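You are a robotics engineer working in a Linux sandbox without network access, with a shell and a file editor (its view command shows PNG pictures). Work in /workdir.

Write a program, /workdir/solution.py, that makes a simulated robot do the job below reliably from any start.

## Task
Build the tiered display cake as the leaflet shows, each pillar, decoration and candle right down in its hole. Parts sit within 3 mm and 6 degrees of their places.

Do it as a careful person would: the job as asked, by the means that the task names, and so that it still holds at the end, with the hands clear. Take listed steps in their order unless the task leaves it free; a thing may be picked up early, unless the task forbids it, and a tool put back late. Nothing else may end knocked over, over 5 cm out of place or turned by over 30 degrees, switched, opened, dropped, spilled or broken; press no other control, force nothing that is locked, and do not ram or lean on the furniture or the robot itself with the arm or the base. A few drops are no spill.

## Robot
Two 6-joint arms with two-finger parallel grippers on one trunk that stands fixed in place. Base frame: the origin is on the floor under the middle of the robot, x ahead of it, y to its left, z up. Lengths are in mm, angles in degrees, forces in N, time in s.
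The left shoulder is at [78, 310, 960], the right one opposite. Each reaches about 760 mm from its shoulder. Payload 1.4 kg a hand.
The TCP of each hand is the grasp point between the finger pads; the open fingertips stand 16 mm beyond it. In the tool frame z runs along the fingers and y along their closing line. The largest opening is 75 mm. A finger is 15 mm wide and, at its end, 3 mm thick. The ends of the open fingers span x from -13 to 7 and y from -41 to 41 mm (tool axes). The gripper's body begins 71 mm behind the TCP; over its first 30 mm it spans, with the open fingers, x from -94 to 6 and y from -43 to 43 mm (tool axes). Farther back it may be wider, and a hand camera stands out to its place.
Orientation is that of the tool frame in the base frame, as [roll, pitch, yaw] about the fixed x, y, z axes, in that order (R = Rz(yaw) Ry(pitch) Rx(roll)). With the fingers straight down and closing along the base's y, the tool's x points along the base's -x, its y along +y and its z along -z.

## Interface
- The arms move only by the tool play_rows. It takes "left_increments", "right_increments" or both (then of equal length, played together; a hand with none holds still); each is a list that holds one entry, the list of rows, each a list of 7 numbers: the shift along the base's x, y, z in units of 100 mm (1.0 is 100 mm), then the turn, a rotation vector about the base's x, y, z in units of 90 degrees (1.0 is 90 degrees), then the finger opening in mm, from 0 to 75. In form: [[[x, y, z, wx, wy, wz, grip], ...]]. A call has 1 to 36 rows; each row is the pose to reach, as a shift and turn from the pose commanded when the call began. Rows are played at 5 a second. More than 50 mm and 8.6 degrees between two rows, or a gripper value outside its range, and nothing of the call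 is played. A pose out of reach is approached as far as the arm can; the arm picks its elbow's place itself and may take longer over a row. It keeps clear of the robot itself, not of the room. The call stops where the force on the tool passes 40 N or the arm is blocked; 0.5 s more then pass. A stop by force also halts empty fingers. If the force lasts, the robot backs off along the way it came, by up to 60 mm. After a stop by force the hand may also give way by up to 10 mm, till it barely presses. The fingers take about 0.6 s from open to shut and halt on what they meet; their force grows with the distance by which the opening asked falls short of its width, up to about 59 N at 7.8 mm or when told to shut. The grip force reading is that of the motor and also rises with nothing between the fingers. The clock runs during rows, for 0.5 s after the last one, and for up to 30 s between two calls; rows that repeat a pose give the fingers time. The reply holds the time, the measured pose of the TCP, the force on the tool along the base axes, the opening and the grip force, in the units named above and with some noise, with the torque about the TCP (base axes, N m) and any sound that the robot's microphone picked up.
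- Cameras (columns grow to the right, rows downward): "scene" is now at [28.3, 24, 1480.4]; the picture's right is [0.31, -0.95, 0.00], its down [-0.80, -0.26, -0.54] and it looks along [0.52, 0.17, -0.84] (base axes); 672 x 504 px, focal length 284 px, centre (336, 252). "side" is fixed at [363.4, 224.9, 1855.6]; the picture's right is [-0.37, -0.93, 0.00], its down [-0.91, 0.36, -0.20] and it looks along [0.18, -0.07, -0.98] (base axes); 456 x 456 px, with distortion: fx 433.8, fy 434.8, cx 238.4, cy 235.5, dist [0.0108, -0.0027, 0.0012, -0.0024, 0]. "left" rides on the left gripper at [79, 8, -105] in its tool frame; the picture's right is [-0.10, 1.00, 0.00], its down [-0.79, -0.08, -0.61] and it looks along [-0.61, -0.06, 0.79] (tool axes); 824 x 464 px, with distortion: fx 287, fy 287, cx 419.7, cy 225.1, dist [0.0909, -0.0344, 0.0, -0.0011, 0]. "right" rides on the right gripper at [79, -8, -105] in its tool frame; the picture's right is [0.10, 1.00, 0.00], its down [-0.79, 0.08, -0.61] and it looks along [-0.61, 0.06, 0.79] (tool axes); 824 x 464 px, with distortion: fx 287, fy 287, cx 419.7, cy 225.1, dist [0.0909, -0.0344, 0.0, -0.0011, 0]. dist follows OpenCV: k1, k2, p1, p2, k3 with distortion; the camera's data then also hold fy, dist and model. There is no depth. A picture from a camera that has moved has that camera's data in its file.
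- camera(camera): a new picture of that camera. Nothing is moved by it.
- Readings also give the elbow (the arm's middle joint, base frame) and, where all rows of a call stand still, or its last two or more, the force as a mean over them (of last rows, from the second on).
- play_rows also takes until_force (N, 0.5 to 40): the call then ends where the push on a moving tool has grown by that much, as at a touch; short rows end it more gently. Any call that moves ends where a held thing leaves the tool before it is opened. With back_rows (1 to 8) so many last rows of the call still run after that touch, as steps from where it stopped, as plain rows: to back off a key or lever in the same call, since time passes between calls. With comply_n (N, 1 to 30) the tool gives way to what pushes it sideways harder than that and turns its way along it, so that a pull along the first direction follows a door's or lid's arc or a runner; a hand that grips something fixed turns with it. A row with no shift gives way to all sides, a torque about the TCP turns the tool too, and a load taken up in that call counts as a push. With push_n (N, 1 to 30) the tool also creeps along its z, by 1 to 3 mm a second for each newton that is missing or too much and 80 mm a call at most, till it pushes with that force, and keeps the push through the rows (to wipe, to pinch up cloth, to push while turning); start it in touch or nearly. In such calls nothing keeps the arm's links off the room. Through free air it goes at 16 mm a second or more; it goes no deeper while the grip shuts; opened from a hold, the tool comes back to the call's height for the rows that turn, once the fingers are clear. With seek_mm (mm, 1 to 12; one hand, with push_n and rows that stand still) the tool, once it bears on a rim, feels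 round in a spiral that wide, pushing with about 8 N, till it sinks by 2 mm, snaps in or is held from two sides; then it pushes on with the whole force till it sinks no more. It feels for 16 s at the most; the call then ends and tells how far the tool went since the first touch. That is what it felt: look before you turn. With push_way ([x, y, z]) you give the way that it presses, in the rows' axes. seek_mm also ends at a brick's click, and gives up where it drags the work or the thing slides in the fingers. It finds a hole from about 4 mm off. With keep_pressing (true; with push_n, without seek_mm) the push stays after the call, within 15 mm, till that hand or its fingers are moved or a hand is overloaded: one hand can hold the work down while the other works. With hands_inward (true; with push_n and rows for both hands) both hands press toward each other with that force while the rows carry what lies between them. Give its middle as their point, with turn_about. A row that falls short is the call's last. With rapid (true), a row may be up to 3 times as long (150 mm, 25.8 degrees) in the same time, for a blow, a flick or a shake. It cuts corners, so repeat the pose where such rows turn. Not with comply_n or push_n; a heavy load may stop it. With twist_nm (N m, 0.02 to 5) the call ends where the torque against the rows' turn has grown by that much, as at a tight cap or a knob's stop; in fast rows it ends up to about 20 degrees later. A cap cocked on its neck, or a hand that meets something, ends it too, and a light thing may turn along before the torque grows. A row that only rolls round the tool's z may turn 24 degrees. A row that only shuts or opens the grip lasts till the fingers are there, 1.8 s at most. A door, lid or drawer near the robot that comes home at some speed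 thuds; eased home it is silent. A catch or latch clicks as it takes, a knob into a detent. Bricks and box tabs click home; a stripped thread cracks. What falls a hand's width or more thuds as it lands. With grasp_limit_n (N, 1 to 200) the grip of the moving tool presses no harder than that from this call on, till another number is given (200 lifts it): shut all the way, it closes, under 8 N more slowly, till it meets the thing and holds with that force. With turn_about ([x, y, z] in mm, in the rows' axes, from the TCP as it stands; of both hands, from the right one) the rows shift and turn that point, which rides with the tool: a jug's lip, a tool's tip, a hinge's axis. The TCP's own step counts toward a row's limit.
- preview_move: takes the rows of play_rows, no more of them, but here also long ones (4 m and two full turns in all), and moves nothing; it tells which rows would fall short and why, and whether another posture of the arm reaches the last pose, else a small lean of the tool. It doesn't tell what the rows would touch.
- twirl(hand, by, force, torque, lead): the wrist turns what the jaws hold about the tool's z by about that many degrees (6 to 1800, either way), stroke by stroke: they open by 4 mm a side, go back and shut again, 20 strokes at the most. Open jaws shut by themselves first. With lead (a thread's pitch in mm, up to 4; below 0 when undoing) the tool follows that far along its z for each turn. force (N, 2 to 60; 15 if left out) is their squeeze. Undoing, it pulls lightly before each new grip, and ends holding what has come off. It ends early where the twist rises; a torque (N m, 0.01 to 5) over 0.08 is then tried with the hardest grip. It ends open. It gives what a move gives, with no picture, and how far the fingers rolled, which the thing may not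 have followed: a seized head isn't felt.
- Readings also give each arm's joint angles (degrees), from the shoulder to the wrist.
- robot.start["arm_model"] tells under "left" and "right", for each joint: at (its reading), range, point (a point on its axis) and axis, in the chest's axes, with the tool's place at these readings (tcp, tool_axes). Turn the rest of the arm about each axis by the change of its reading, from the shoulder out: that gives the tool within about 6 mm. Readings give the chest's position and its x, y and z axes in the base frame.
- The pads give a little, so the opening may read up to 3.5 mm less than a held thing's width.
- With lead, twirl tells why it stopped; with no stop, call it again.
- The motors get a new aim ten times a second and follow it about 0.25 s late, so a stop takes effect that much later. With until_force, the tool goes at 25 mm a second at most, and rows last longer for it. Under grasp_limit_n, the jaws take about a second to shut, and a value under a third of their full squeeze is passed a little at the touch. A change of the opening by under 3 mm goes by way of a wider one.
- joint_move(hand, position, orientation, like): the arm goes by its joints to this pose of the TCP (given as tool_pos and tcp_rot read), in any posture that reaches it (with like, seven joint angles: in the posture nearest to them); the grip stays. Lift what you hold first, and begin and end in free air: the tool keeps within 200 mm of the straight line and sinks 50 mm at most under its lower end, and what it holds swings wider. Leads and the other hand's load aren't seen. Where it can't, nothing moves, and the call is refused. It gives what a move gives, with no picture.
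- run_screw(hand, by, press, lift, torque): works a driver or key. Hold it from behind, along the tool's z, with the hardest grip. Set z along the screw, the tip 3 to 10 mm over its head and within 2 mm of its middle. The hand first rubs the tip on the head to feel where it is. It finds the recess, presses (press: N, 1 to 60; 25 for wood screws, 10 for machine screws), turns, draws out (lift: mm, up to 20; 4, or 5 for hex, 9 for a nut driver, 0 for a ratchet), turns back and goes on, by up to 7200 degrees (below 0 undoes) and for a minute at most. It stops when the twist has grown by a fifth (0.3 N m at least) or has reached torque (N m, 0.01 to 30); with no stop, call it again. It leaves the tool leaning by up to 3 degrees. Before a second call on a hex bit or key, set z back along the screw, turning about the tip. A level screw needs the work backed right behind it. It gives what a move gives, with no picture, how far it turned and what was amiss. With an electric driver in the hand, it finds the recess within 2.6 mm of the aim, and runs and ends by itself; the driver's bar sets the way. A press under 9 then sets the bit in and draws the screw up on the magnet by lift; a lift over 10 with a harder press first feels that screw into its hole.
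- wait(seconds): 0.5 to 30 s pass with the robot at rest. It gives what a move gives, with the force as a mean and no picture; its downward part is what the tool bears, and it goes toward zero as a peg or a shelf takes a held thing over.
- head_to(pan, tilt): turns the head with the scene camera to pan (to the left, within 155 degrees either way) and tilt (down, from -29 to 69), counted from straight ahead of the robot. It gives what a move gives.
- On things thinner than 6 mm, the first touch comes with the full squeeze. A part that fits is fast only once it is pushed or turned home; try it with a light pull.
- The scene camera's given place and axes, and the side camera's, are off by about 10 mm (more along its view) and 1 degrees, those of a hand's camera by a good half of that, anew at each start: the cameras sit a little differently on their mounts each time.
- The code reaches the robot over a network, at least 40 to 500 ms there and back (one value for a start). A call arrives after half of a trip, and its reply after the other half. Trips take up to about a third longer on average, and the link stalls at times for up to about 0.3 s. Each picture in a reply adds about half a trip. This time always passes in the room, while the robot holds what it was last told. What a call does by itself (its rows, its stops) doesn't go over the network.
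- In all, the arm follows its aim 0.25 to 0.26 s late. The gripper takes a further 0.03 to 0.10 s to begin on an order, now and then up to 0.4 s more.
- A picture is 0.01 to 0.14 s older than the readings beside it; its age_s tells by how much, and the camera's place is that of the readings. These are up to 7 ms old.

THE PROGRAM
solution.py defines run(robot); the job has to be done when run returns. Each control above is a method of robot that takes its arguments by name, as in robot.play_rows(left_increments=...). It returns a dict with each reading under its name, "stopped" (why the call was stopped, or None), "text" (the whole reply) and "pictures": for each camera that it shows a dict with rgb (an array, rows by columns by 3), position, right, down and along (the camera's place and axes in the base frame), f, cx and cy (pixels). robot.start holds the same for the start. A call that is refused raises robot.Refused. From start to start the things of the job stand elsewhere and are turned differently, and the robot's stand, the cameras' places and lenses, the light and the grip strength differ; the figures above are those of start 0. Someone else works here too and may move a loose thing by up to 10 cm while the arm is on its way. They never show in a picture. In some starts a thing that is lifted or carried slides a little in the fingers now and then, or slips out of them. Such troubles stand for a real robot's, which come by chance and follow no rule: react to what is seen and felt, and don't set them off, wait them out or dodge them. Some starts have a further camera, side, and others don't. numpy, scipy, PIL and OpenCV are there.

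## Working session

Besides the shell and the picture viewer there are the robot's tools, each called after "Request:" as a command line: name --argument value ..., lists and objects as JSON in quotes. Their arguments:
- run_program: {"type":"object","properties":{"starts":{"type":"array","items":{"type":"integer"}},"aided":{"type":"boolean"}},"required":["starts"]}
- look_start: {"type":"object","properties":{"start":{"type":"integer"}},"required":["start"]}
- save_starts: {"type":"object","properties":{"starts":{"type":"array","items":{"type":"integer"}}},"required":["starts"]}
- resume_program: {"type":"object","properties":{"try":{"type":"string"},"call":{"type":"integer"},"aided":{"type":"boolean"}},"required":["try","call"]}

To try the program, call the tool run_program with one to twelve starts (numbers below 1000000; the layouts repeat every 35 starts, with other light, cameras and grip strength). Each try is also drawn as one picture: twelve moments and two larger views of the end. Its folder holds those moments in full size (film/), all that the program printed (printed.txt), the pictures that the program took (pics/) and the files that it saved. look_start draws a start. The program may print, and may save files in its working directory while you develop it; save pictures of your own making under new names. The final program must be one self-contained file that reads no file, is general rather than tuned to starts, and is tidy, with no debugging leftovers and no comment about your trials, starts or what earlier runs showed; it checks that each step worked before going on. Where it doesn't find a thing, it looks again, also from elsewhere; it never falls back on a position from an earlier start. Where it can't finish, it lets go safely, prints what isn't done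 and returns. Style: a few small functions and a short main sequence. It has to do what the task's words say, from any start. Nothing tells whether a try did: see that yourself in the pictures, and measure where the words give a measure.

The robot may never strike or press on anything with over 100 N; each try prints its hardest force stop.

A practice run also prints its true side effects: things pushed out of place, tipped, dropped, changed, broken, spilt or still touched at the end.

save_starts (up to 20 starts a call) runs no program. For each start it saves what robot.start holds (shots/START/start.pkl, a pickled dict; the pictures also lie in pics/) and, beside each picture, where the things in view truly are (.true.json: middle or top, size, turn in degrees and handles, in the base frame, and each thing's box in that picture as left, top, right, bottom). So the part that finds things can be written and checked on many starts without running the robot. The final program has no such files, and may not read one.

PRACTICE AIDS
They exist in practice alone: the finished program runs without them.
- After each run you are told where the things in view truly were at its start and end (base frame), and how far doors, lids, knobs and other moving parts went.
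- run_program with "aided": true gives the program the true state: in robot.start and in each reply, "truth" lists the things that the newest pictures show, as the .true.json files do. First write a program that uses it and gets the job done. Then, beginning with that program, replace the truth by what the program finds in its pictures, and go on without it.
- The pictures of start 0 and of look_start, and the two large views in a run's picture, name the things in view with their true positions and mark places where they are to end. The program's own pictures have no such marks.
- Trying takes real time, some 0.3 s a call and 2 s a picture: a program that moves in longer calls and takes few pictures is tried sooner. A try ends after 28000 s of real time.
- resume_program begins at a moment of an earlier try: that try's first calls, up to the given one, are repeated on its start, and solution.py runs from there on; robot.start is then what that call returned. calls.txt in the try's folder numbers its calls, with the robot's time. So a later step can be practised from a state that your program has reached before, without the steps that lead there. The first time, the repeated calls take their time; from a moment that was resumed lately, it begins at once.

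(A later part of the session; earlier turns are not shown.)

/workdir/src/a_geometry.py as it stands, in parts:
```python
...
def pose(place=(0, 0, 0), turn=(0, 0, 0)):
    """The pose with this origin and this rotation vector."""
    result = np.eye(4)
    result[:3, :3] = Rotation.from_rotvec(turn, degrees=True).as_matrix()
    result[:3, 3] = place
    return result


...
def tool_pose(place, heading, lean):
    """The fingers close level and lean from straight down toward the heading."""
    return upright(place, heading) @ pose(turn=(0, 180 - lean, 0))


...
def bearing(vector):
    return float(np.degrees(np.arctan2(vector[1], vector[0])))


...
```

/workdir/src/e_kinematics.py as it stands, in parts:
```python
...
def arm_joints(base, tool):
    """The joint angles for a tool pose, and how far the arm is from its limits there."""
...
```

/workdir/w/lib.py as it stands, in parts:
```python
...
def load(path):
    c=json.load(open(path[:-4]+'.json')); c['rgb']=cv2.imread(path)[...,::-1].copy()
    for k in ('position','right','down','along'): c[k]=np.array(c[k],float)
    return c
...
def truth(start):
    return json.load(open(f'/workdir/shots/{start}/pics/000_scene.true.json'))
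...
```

View /workdir/w/a.png

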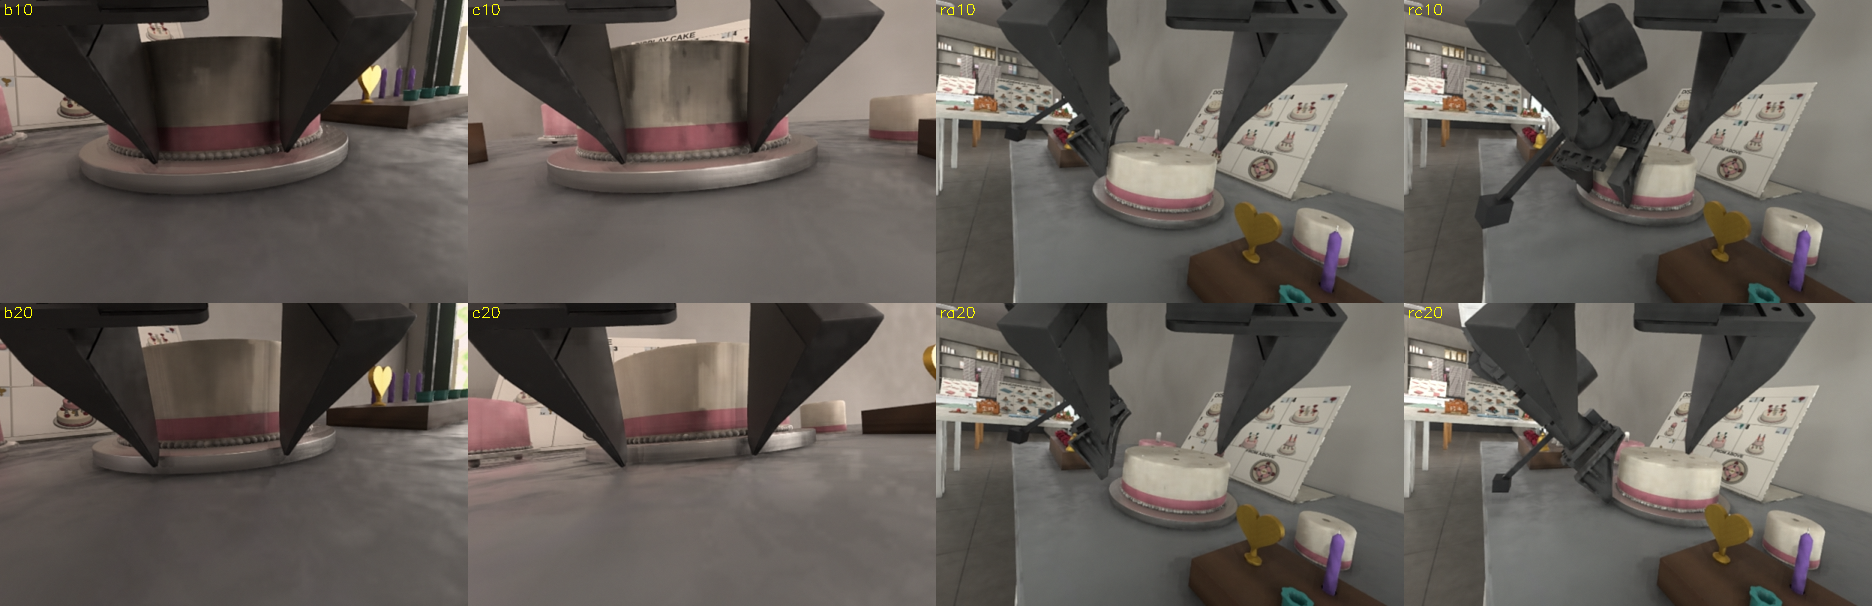

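```bash
cd /workdir; ls runs; ls runs/014_start0; cat runs/014_start0/log.txt | cut -c1-700 | head -60; cat shots/0/pics/000_scene.true.json | head -c 2500
```

```text
003_start0
004_start0
005_start0
006_start0
007_start0
007_start4
008_start0
009_start0
009_start6
009_start9
010_start0
011_start0
012_start0
013_start0
014_start0
D.pkl
calls.txt
film
film.png
log.txt
pics
printed.txt
shots.pkl
solution.py
calib 0.9897260273972602
calib 0.9417808219178082
time_s: 544.4
left_tool_pos: [459.3, 227.1, 772.7]
left_tcp_rot: [179.4, 43.0, 149.5]
left_contact_force: [-6.6, 1.4, 12.8]
left_mean force: [-4.61, 1.45, 10.47]
left_wrist_torque: [0.36, 0.02, 0.12]
left_finger_gap: 74.8
left_finger_force: 0.0
left_joint angles: [5.8, 28.3, 0.0, 132.6, -21.3, 74.0, -18.6]
left_elbow: [204.0, 283.1, 1192.5]
right_tool_pos: [395.5, -29.9, 877.9]
right_tcp_rot: [179.4, 44.7, -130.7]
right_contact_force: [0.9, -0.5, 2.7]
right_mean force: [0.0, -0.28, 2.04]
right_wrist_torque: [-0.05, 0.07, -0.08]
right_finger_gap: 75.2
right_finger_force: 0.0
right_joint angles: [36.0, 13.9, 0.0, 122.4, -0.2, 80.0, -9.6]
right_elbow: [126.3, -251.8, 1217.4]
left joints allow a turn about the tool's z of: [100.0, -140.0]
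chest position: [-0.1, -0.1, 960.0]
chest axes: [[1.0, 0.0, 0.0003], [0.0, 1.0, 0.0001], [-0.0003, -0.0001, 1.0]]
head pan, tilt: [17.9, 57.1]
time_s: 550.9
left_tool_pos: [471.0, 131.1, 770.6]
left_tcp_rot: [-177.4, 47.7, -158.3]
left_contact_force: [-4.4, 2.9, 10.8]
left_wrist_torque: [0.41, 0.06, -0.02]
left_finger_gap: 74.9
left_finger_force: 0.0
left_joint angles: [31.4, 36.4, 0.0, 118.9, -10.9, 124.3, 40.6]
left_elbow: [212.1, 207.7, 1172.5]
right_tool_pos: [395.1, -29.8, 877.6]
right_tcp_rot: [179.4, 44.7, -130.7]
right_contact_force: [0.5, -0.3, 1.7]
right_wrist_torque: [-0.05, 0.09, -0.09]
right_finger_gap: 75.2
right_finger_force: 0.0
right_joint angles: [36.0, 13.9, 0.0, 122.5, -0.2, 80.0, -9.6]
right_elbow: [126.3, -251.8, 1217.4]
left joints allow a turn about the tool's z of: [80.0, -70.0]
chest position: [-0.0, -0.0, 960.0]
chest axes: [[1.0, 0.0, 0.0002], [0.0, 1.0, 0.0001], [-0.0002, -0.0001, 1.0]]
head pan, tilt: [17.9, 57.1]
time_s: 565.8
left_tool_pos: [476.6, 227.8, 765.8]
left_tcp_rot: [178.0, 45.9, 148.1]
left_contact_force: [-6.7, 0.9, 12.4]
left_mean force: [-5.67, 0.72, 8.48]
left_wrist_torque: [-0.05, 0.0, -0.04]
left_finger_gap: 74.9
left_finger_force: 0.1
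left_joint angles: [5.1, 32.0, 0.0, 131.1, -26.5, 73.1, -19.1]
left_elbow: [219.1, 285.3, 1183.1]
right_tool_pos: [394.9, -29.5, 876.7]
right_tcp_rot: [179.5, 44.8, -130.3]
right_contact_force: [0.4, -0.4, 0.9]
right_mean force: [0.3, 0.0, 1.75]
{"time_s": 0.0, "things": [{"name": "large cake tier", "centre": [548.0, 180.0, 781.0], "size": [236.0, 236.0, 82.0], "yaw": -94.0, "tilt": 0, "foot_top_z": [740.0, 822.0], "box": [307, 196, 382, 268]}, {"name": "cake pillar", "centre": [504.0, 609.0, 796.0], "size": [23.0, 23.0, 92.0], "yaw": -92.0, "tilt": 0, "foot_top_z": [750.0, 842.0]}, {"name": "sugar rose", "centre": [448.0, 611.0, 781.0], "size": [32.0, 32.0, 47.0], "yaw": -92.0, "tilt": 0, "foot_top_z": [758.0, 805.0]}, {"name": "candle holder", "centre": [478.0, -231.0, 765.0], "size": [17.0, 17.0, 30.0], "yaw": -91.0, "tilt": 0, "foot_top_z": [750.0, 780.0]}, {"name": "cake candle", "centre": [534.0, -232.0, 780.0], "size": [8.0, 8.0, 68.0], "yaw": -91.0, "tilt": 0, "foot_top_z": [746.0, 814.0]}, {"name": "cake pillar", "centre": [503.0, 559.0, 796.0], "size": [23.0, 23.0, 92.0], "yaw": -92.0, "tilt": 0, "foot_top_z": [750.0, 842.0], "box": [218, 193, 232, 212]}, {"name": "sugar rose", "centre": [447.0, 561.0, 781.0], "size": [32.0, 32.0, 47.0], "yaw": -92.0, "tilt": 0, "foot_top_z": [758.0, 805.0], "box": [211, 215, 223, 225]}, {"name": "candle holder", "centre": [479.0, -181.0, 765.0], "size": [17.0, 17.0, 30.0], "yaw": -91.0, "tilt": 0, "foot_top_z": [750.0, 780.0], "box": [459, 276, 467, 284]}, {"name": "cake candle", "centre": [535.0, -182.0, 780.0], "size": [8.0, 8.0, 68.0], "yaw": -91.0, "tilt": 0, "foot_top_z": [746.0, 814.0], "box": [462, 255, 471, 266]}, {"name": "cake pillar", "centre": [501.0, 509.0, 796.0], "size": [23.0, 23.0, 92.0], "yaw": -92.0, "tilt":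 0, "foot_top_z": [750.0, 842.0], "box": [232, 197, 245, 216]}, {"name": "sugar rose", "centre": [445.0, 511.0, 781.0], "size": [32.0, 32.0, 47.0], "yaw": -92.0, "tilt": 0, "foot_top_z": [758.0, 805.0], "box": [225, 219, 237, 229]}, {"name": "candle holder", "centre": [480.0, -131.0, 765.0], "size": [17.0, 17.0, 30.0], "yaw": -91.0, "tilt": 0, "foot_top_z": [750.0, 780.0], "box": [441, 271, 448, 278]}, {"name": "cake candle", "centre": [536.0, -132.0, 780.0], "size": [8.0, 8.0, 68.0], "yaw": -91.0, "tilt": 0, "foot_top_z": [746.0, 814.0], "box": [444, 251, 452, 261]}, {"name": "cake pillar", "centre": [500.0, 459.0, 796.0], "size": [23.0, 23.0, 92.0], "yaw": -92.0, "tilt": 0, "foot_top_z": [750.0, 842.0], "box": [247, 202, 259, 220]}, {"name": "sugar rose", "centre": [444.0, 461.0, 781.0], "size": [32.0, 32.0, 47.0], "yaw": -92.0, "tilt": 0, "foot_top_z": [758.0, 805.0], "box": [239, 223, 251, 233]}, {"name": "candle holder", "cent
```

View /workdir/start0/pics/000_scene.png

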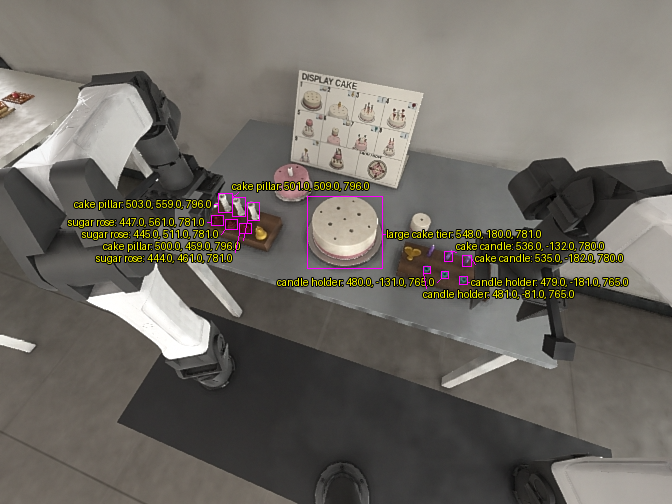

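```bash
cd /workdir; cat w/scene.py; python3 - <<'E'
import sys; sys.path.insert(0,'w')
from lib import *
print([ (t['name'],t['centre'],t['size']) for t in truth(0)['things']][-6:]); print(truth(0).keys())
for f in ('rackposes2','tierposes'):
    d=pickle.load(open(f'w/{f}.pkl','rb')); print(type(d), list(d.items())[:2] if isinstance(d,dict) else d[:2])
E
```

```text
from lib import *
S=kept('011_start0'); P='../runs/006_start0/pics/'
FL,FR=pickle.load(open('rackposes2.pkl','rb')); FP,FC=pickle.load(open('tierposes.pkl','rb'))
def box(top):
    c=[(55,125),(55,-125),(-55,-125),(-55,125)]; out=[(1,0,0),(0,-1,0),(-1,0,0),(0,1,0)]
    e=[((*c[i],top),(*c[(i+1)%4],top),out[i]) for i in (0,1,3)]+[((*c[2],0),(*c[3],0),(-1,0,-1))]
    return [Edges(e,WOOD)]
pil=Lathe([(0,11.5),(3.8,11.5),(8,8.4),(47.5,8.4),(55,11.5),(60,11.5)],LIGHT,3)
LR=placed(box(42))+sum([placed([pil],pose((28,100-50*i,42))) for i in range(4)],[])
can=Lathe([(26,4),(69,4),(72,1.5)],PURPLE,3); hol=Lathe([(26,7.4),(37,9),(40,9)],TEAL,3)
RR=placed(box(26))+sum([placed([can],pose((28,50-50*i,0)))+placed([hol],pose((-28,50-50*i,0))) for i in range(4)],[])
par=dict(cx=(548,.3),cy=(180,.3),cyaw=(-4,.3),R=(97,3),z1=(-49,3),z2=(-64,3),rp=(118,2),zp=(-71,3),rr=(76.5,3),rq=(47.7,3),top=(822,1),
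 lx=(473.3,.3),ly=(510,.3),lyaw=(-1.7,.3),rx=(508,.3),ry=(-131.5,.3),ryaw=(-1.1,.3),
 px=(683,15),py=(422,15),pz=(817,8),pyaw=(-6,3),ph=(43,3),pR=(57,3),pzb=(-50,3),rd=(6.4,1),hd=(29,2),prp=(66.5,3),pzp=(-55,3),
 sx=(635,15),sy=(-50,15),sz=(740,1),sR=(27.5,3),sH=(43,3),s1=(10,2),s2=(1.6,2))
names=list(par); x0=np.array([par[k][0] for k in names],float); sig=[par[k][1] for k in names]
import functools
@functools.lru_cache(None)
def cake(R,z1,z2,rp,zp,rr,rq):
    return placed([Lathe([(z1,R),(-2.3,R),(0,R-2.3)],LIGHT,5),Ring((0,0,z1),R+.3,PINK,UP,5),Lathe([(z2,R+.3),(z1,R+.3)],PINK,5),Ring((0,0,zp),rp,LIGHT,None,8)]+[Ring((0,0,0),4,DARK)]+[Ring(rr*c,4,DARK) for c in circle(4)]+[Ring(rq*c,6.1,DARK) for c in circle(8)[1::2]])
@functools.lru_cache(None)
def pink(rh,R,zb,rd,hd,rp,zp):
    return placed([Lathe([(zb,R),(-2.4,R),(0,R-2.4)],PINK,3),Lathe([(0,rd),(hd-2,rd),(hd,rd-1.5)],(-.3,1,.3)),Lathe([(zp-2,rp),(zp,rp)],LIGHT,6)]+[Ring(rh*c,3.6,DARK) for c in circle(4)])
@functools.lru_cache(None)
def small(R,H,z1,z2):
    return placed([Lathe([(z1,R),(H-2.4,R),(H,R-2.4)],LIGHT,3),Ring((0,0,z1),R,PINK,UP,3),Lathe([(z2,R+.2),(z1,R+.2)],PINK,3),Ring((0,0,H),3.8,DARK)])
def objs(x):
    p=dict(zip(names,x)); g=lambda s:[p[k] for k in s.split()]
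    return dict(cake=moved(cake(*g('R z1 z2 rp zp rr rq')),upright(g('cx cy top'),p['cyaw'])),L=moved(LR,upright((*g('lx ly'),740),p['lyaw'])),R=moved(RR,upright((*g('rx ry'),740),p['ryaw'])),
      pink=moved(pink(*g('ph pR pzb rd hd prp pzp')),upright(g('px py pz'),p['pyaw'])),small=moved(small(*g('sR sH s1 s2')),upright(g('sx sy sz'),p['syaw'] if 'syaw' in p else 0)))
build=lambda x:sum(objs(x).values(),[])
shots={k:S[k] for k in ('cake0','cake1','pink3','pink0','small2','small0')}; shots.update({k:fshot(P+k+'.png',0) for k in ('020_left','027_left','024_left','030_right','032_right','034_right')})
O=objs(x0); fr={}
for k,s in shots.items():
    if k in FL: F=FL[k]@inverse(upright((473.3,510,740),-1.7))
    elif k in FR: F=FR[k]@inverse(upright((508,-131.5,740),-1.1))
    else:
        G=upright((548,180,822),-4); loc=moved(O['cake'],inverse(G))
        g0=nudged(G,np.array([8,-7,-5,.5,-2,-1.3]) if s.side=='left' else np.array([8,0,-8,-.6,2.6,-2]))
        F=fit(s,loc,g0,spread(8,2,2),s.hand,search=20).frame@inverse(G)
    fr[k]=F
# first guess of the two loose tiers
for key,ks,idx in (('pink',('cake0','027_left','pink3'),('px','py','pz')),('small',('030_right','small2'),('sx','sy','sz'))):
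    c=x0[[names.index(i) for i in idx]]; G=pose(c); loc=moved(O[key],inverse(G)); A=[]
    for k in ks:
        f=fit(shots[k],loc,fr[k]@G,spread((12,12,3),.2,3),shots[k].hand,search=25); A.append(origin(inverse(fr[k])@f.frame)); print(key,k,A[-1],f.share)
    x0[[names.index(i) for i in idx[:2]]]=np.median(A,0)[:2]
# move the scene origin to the cake for well-conditioned pose steps
C=pose((548,180,780)); b2=lambda x:moved(build(x),inverse(C))
x,F=refine(b2,x0,sig,list(shots.values()),[fr[k]@C for k in shots],doubt=spread(8,2,2),reaches=(7,5,4,3,2,2),names=names)
pickle.dump(({k:f@inverse(C) for k,f in zip(shots,F)},dict(zip(names,x))),open('scene.pkl','wb'))
for k,f in zip(shots,F): print(k,step_between(C,f))
sheet([draw(s,[visible_outline(s,moved(b2(x),f),s.hand)[1]],[0,150,824,464],1.1,label=k) for (k,s),f in list(zip(shots.items(),F))[::2]],width=1900)
[('sugar rose', [445.0, 511.0, 781.0], [32.0, 32.0, 47.0]), ('candle holder', [480.0, -131.0, 765.0], [17.0, 17.0, 30.0]), ('cake candle', [536.0, -132.0, 780.0], [8.0, 8.0, 68.0]), ('cake pillar', [500.0, 459.0, 796.0], [23.0, 23.0, 92.0]), ('sugar rose', [444.0, 461.0, 781.0], [32.0, 32.0, 47.0]), ('candle holder', [481.0, -81.0, 765.0], [17.0, 17.0, 30.0])]
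dict_keys(['time_s', 'things'])
<class 'tuple'> ({'020_left': array([[  1.  ,   0.06,  -0.04, 481.27],
       [ -0.06,   1.  ,  -0.02, 516.69],
       [  0.04,   0.02,   1.  , 741.39],
       [  0.  ,   0.  ,   0.  ,   1.  ]]), '022_left': array([[  1.  ,   0.06,  -0.04, 477.43],
       [ -0.06,   1.  ,  -0.03, 520.14],
       [  0.03,   0.03,   1.  , 740.34],
       [  0.  ,   0.  ,   0.  ,   1.  ]]), '024_left': array([[  1.  ,   0.06,  -0.04, 480.57],
       [ -0.06,   1.  ,  -0.02, 514.42],
       [  0.04,   0.03,   1.  , 745.23],
       [  0.  ,   0.  ,   0.  ,   1.  ]]), '027_left': array([[  1.  ,   0.05,  -0.04, 483.26],
       [ -0.05,   1.  ,  -0.02, 517.52],
       [  0.04,   0.03,   1.  , 746.46],
       [  0.  ,   0.  ,   0.  ,   1.  ]])}, {'034_right': array([[   1.  ,    0.06,    0.05,  504.83],
       [  -0.06,    1.  ,    0.  , -135.98],
       [  -0.05,   -0.  ,    1.  ,  737.53],
       [   0.  ,    0.  ,    0.  ,    1.  ]]), '030_right': array([[   1.  ,    0.06,    0.04,  499.49],
       [  -0.06,    1.  ,    0.  , -135.75],
       [  -0.04,   -0.01,    1.  ,  737.03],
       [   0.  ,    0.  ,    0.  ,    1.  ]]), '032_right': array([[   1.  ,    0.06,    0.05,  500.86],
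       [  -0.06,    1.  ,    0.  , -135.14],
       [  -0.05,   -0.01,    1.  ,  737.3 ],
       [   0.  ,    0.  ,    0.  ,    1.  ]])})
<class 'tuple'> ([array([[  0.99,   0.13,  -0.04, 693.92],
       [ -0.13,   0.99,  -0.02, 417.34],
       [  0.04,   0.03,   1.  , 812.37],
       [  0.  ,   0.  ,   0.  ,   1.  ]]), array([[  0.99,   0.13,  -0.04, 693.01],
       [ -0.14,   0.99,  -0.03, 415.05],
       [  0.03,   0.04,   1.  , 814.84],
       [  0.  ,   0.  ,   0.  ,   1.  ]]), array([[  0.99,   0.12,  -0.04, 688.8 ],
       [ -0.12,   0.99,  -0.05, 419.36],
       [  0.04,   0.05,   1.  , 810.89],
       [  0.  ,   0.  ,   0.  ,   1.  ]]), array([[  0.99,   0.13,  -0.03, 700.11],
       [ -0.13,   0.99,  -0.02, 415.16],
       [  0.03,   0.03,   1.  , 814.24],
       [  0.  ,   0.  ,   0.  ,   1.  ]])], {'cake0': array([[  1.  ,   0.1 ,  -0.03, 560.41],
       [ -0.1 ,   1.  ,   0.  , 170.22],
       [  0.03,   0.  ,   1.  , 816.38],
       [  0.  ,   0.  ,   0.  ,   1.  ]]), 'cake1': array([[  1.  ,   0.09,  -0.04, 561.1 ],
       [ -0.09,   1.  ,  -0.01, 171.33],
       [  0.03,   0.01,   1.  , 827.7 ],
       [  0.  ,   0.  ,   0.  ,   1.  ]]), 'small2': array([[  0.99,   0.1 ,   0.05, 564.7 ],
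       [ -0.11,   0.99,   0.01, 184.17],
       [ -0.04,  -0.01,   1.  , 807.37],
       [  0.  ,   0.  ,   0.  ,   1.  ]]), 'pink3': array([[  0.99,   0.09,  -0.03, 555.44],
       [ -0.1 ,   1.  ,  -0.03, 172.76],
       [  0.03,   0.03,   1.  , 812.58],
       [  0.  ,   0.  ,   0.  ,   1.  ]])})
```

```bash
cd /workdir/w; cat > reach.py <<'E'
from lib import *
import glob
B={'l':np.array([60,300,960.]),'r':np.array([60,-300,960.])}
def minlean(p,side,lift=40):
    b=B[side]; h=bearing(np.array(p)-b)
    for l in range(10,91,2):
        if all(arm_joints(b,tool_pose(np.add(p,(0,0,z)),h,l)@pose((-1,0,-10)))[1]>10 for z in (0,lift)): return l
    return 99
for s in range(35):
    T={}
    for f in glob.glob(f'../shots/{s}/pics/*.true.json'):
        for t in json.load(open(f))['things']: T.setdefault(t['name'],{})[tuple(t['centre'])]=t
    cake=list(T['large cake tier'])[0]; g=lambda n:sorted(T.get(n,{}),key=lambda c:-c[1])
    H=g('candle holder'); C=g('cake candle'); P=g('cake pillar'); R=g('sugar rose')
    heart=np.array(H[0])*.5+np.array(C[0])*.5+(np.array(H[0])-H[1])
    print(s,'cake',cake[:2],'hold',[minlean((*c[:2],778),'l') for c in H],'cand',[minlean((*c[:2],800),'l') for c in C],'heart',minlean((*heart[:2],803),'l'),int(bearing(heart-B['l'])-bearing(np.array(C[0])-H[0])),'pil',max(minlean((*c[:2],825),'l') for c in P),'near holder',minlean((cake[0]-43,cake[1],955),'l',25),'far candle',minlean((cake[0]+43,cake[1],1000),'l',25),'heart',minlean((*cake[:2],1025),'l',25),'Rholder',minlean((cake[0]-30,cake[1]-30,955),'r',25))
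E
python3 reach.py
```

```text
0 cake (548.0, 180.0) hold [24, 30, 38, 48] cand [42, 50, 60] heart 26 4 pil 20 near holder 14 far candle 38 heart 34 Rholder 52
1 cake (583.0, 167.0) hold [24, 30, 40, 48] cand [40, 50, 60] heart 26 2 pil 10 near holder 22 far candle 44 heart 40 Rholder 54
2 cake (562.0, 173.0) hold [22, 32, 40, 52] cand [40, 50, 60] heart 24 -7 pil 10 near holder 18 far candle 40 heart 36 Rholder 52
3 cake (562.0, 197.0) hold [10, 18, 26, 36] cand [28, 36, 44] heart 14 4 pil 10 near holder 16 far candle 40 heart 34 Rholder 56
4 cake (540.0, 197.0) hold [24, 32, 40, 50] cand [42, 50, 62] heart 26 1 pil 10 near holder 12 far candle 36 heart 32 Rholder 52
5 cake (600.0, 196.0) hold [22, 28, 34, 42] cand [38, 46, 54] heart 26 13 pil 16 near holder 24 far candle 46 heart 42 Rholder 62
6 cake (607.0, 187.0) hold [22, 28, 36, 44] cand [38, 46, 56] heart 24 7 pil 10 near holder 26 far candle 48 heart 44 Rholder 62
7 cake (565.0, 170.0) hold [16, 22, 28, 36] cand [32, 40, 48] heart 18 11 pil 10 near holder 18 far candle 40 heart 36 Rholder 52
8 cake (526.0, 242.0) hold [10, 12, 22, 30] cand [22, 30, 38] heart 10 0 pil 22 near holder 10 far candle 32 heart 28 Rholder 58
9 cake (572.0, 154.0) hold [14, 22, 30, 40] cand [32, 40, 50] heart 16 1 pil 10 near holder 20 far candle 42 heart 38 Rholder 52
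10 cake (558.0, 154.0) hold [26, 34, 42, 52] cand [44, 52, 64] heart 28 1 pil 12 near holder 18 far candle 40 heart 36 Rholder 50
11 cake (539.0, 229.0) hold [16, 24, 30, 38] cand [34, 42, 50] heart 20 8 pil 16 near holder 12 far candle 34 heart 30 Rholder 58
12 cake (597.0, 146.0) hold [16, 24, 32, 40] cand [34, 42, 50] heart 20 4 pil 12 near holder 26 far candle 48 heart 44 Rholder 54
13 cake (545.0, 181.0) hold [28, 36, 46, 56] cand [46, 56, 68] heart 30 1 pil 20 near holder 14 far candle 36 heart 32 Rholder 50
14 cake (584.0, 152.0) hold [24, 32, 40, 50] cand [42, 50, 60] heart 26 2 pil 12 near holder 24 far candle 46 heart 40 Rholder 52
15 cake (593.0, 192.0) hold [10, 20, 30, 40] cand [28, 38, 46] heart 12 -8 pil 12 near holder 24 far candle 46 heart 40 Rholder 60
16 cake (651.0, 177.0) hold [26, 36, 48, 60] cand [44, 54, 70] heart 26 -15 pil 24 near holder 36 far candle 56 heart 52 Rholder 70
17 cake (553.0, 177.0) hold [16, 24, 32, 40] cand [34, 42, 50] heart 20 7 pil 10 near holder 16 far candle 38 heart 34 Rholder 52
18 cake (592.0, 156.0) hold [28, 36, 44, 54] cand [46, 54, 66] heart 30 2 pil 10 near holder 24 far candle 46 heart 42 Rholder 54
19 cake (604.0, 155.0) hold [20, 26, 34, 42] cand [38, 44, 52] heart 24 11 pil 10 near holder 28 far candle 48 heart 44 Rholder 56
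20 cake (598.0, 195.0) hold [16, 22, 30, 38] cand [34, 40, 48] heart 20 12 pil 12 near holder 24 far candle 46 heart 42 Rholder 62
21 cake (546.0, 129.0) hold [26, 34, 44, 54] cand [44, 54, 64] heart 28 -1 pil 10 near holder 18 far candle 40 heart 36 Rholder 44
22 cake (576.0, 179.0) hold [18, 26, 34, 42] cand [36, 44, 54] heart 22 4 pil 10 near holder 20 far candle 42 heart 38 Rholder 56
23 cake (612.0, 191.0) hold [16, 24, 32, 42] cand [34, 42, 52] heart 20 4 pil 22 near holder 26 far candle 48 heart 44 Rholder 64
24 cake (602.0, 188.0) hold [22, 30, 38, 46] cand [40, 48, 58] heart 24 3 pil 12 near holder 26 far candle 46 heart 42 Rholder 62
25 cake (564.0, 171.0) hold [20, 26, 34, 44] cand [36, 44, 54] heart 22 4 pil 16 near holder 18 far candle 40 heart 36 Rholder 52
26 cake (613.0, 175.0) hold [14, 20, 26, 34] cand [32, 38, 46] heart 18 15 pil 12 near holder 28 far candle 50 heart 44 Rholder 62
27 cake (592.0, 186.0) hold [22, 30, 38, 46] cand [40, 48, 56] heart 24 5 pil 10 near holder 24 far candle 46 heart 40 Rholder 60
28 cake (562.0, 153.0) hold [16, 24, 32, 42] cand [34, 42, 50] heart 18 2 pil 16 near holder 20 far candle 42 heart 36 Rholder 50
29 cake (571.0, 169.0) hold [18, 22, 28, 34] cand [34, 40, 46] heart 22 21 pil 10 near holder 20 far candle 42 heart 38 Rholder 54
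30 cake (603.0, 160.0) hold [16, 24, 32, 42] cand [34, 42, 52] heart 18 0 pil 12 near holder 26 far candle 48 heart 44 Rholder 58
31 cake (593.0, 166.0) hold [28, 36, 44, 56] cand [46, 54, 68] heart 28 -1 pil 10 near holder 24 far candle 46 heart 42 Rholder 56
32 cake (607.0, 170.0) hold [18, 28, 38, 50] cand [36, 46, 56] heart 18 -12 pil 28 near holder 26 far candle 48 heart 44 Rholder 60
33 cake (574.0, 156.0) hold [26, 34, 44, 54] cand [44, 54, 64] heart 28 0 pil 24 near holder 22 far candle 44 heart 38 Rholder 52
34 cake (604.0, 164.0) hold [10, 18, 26, 34] cand [28, 36, 44] heart 14 6 pil 10 near holder 26 far candle 48 heart 44 Rholder 58
```

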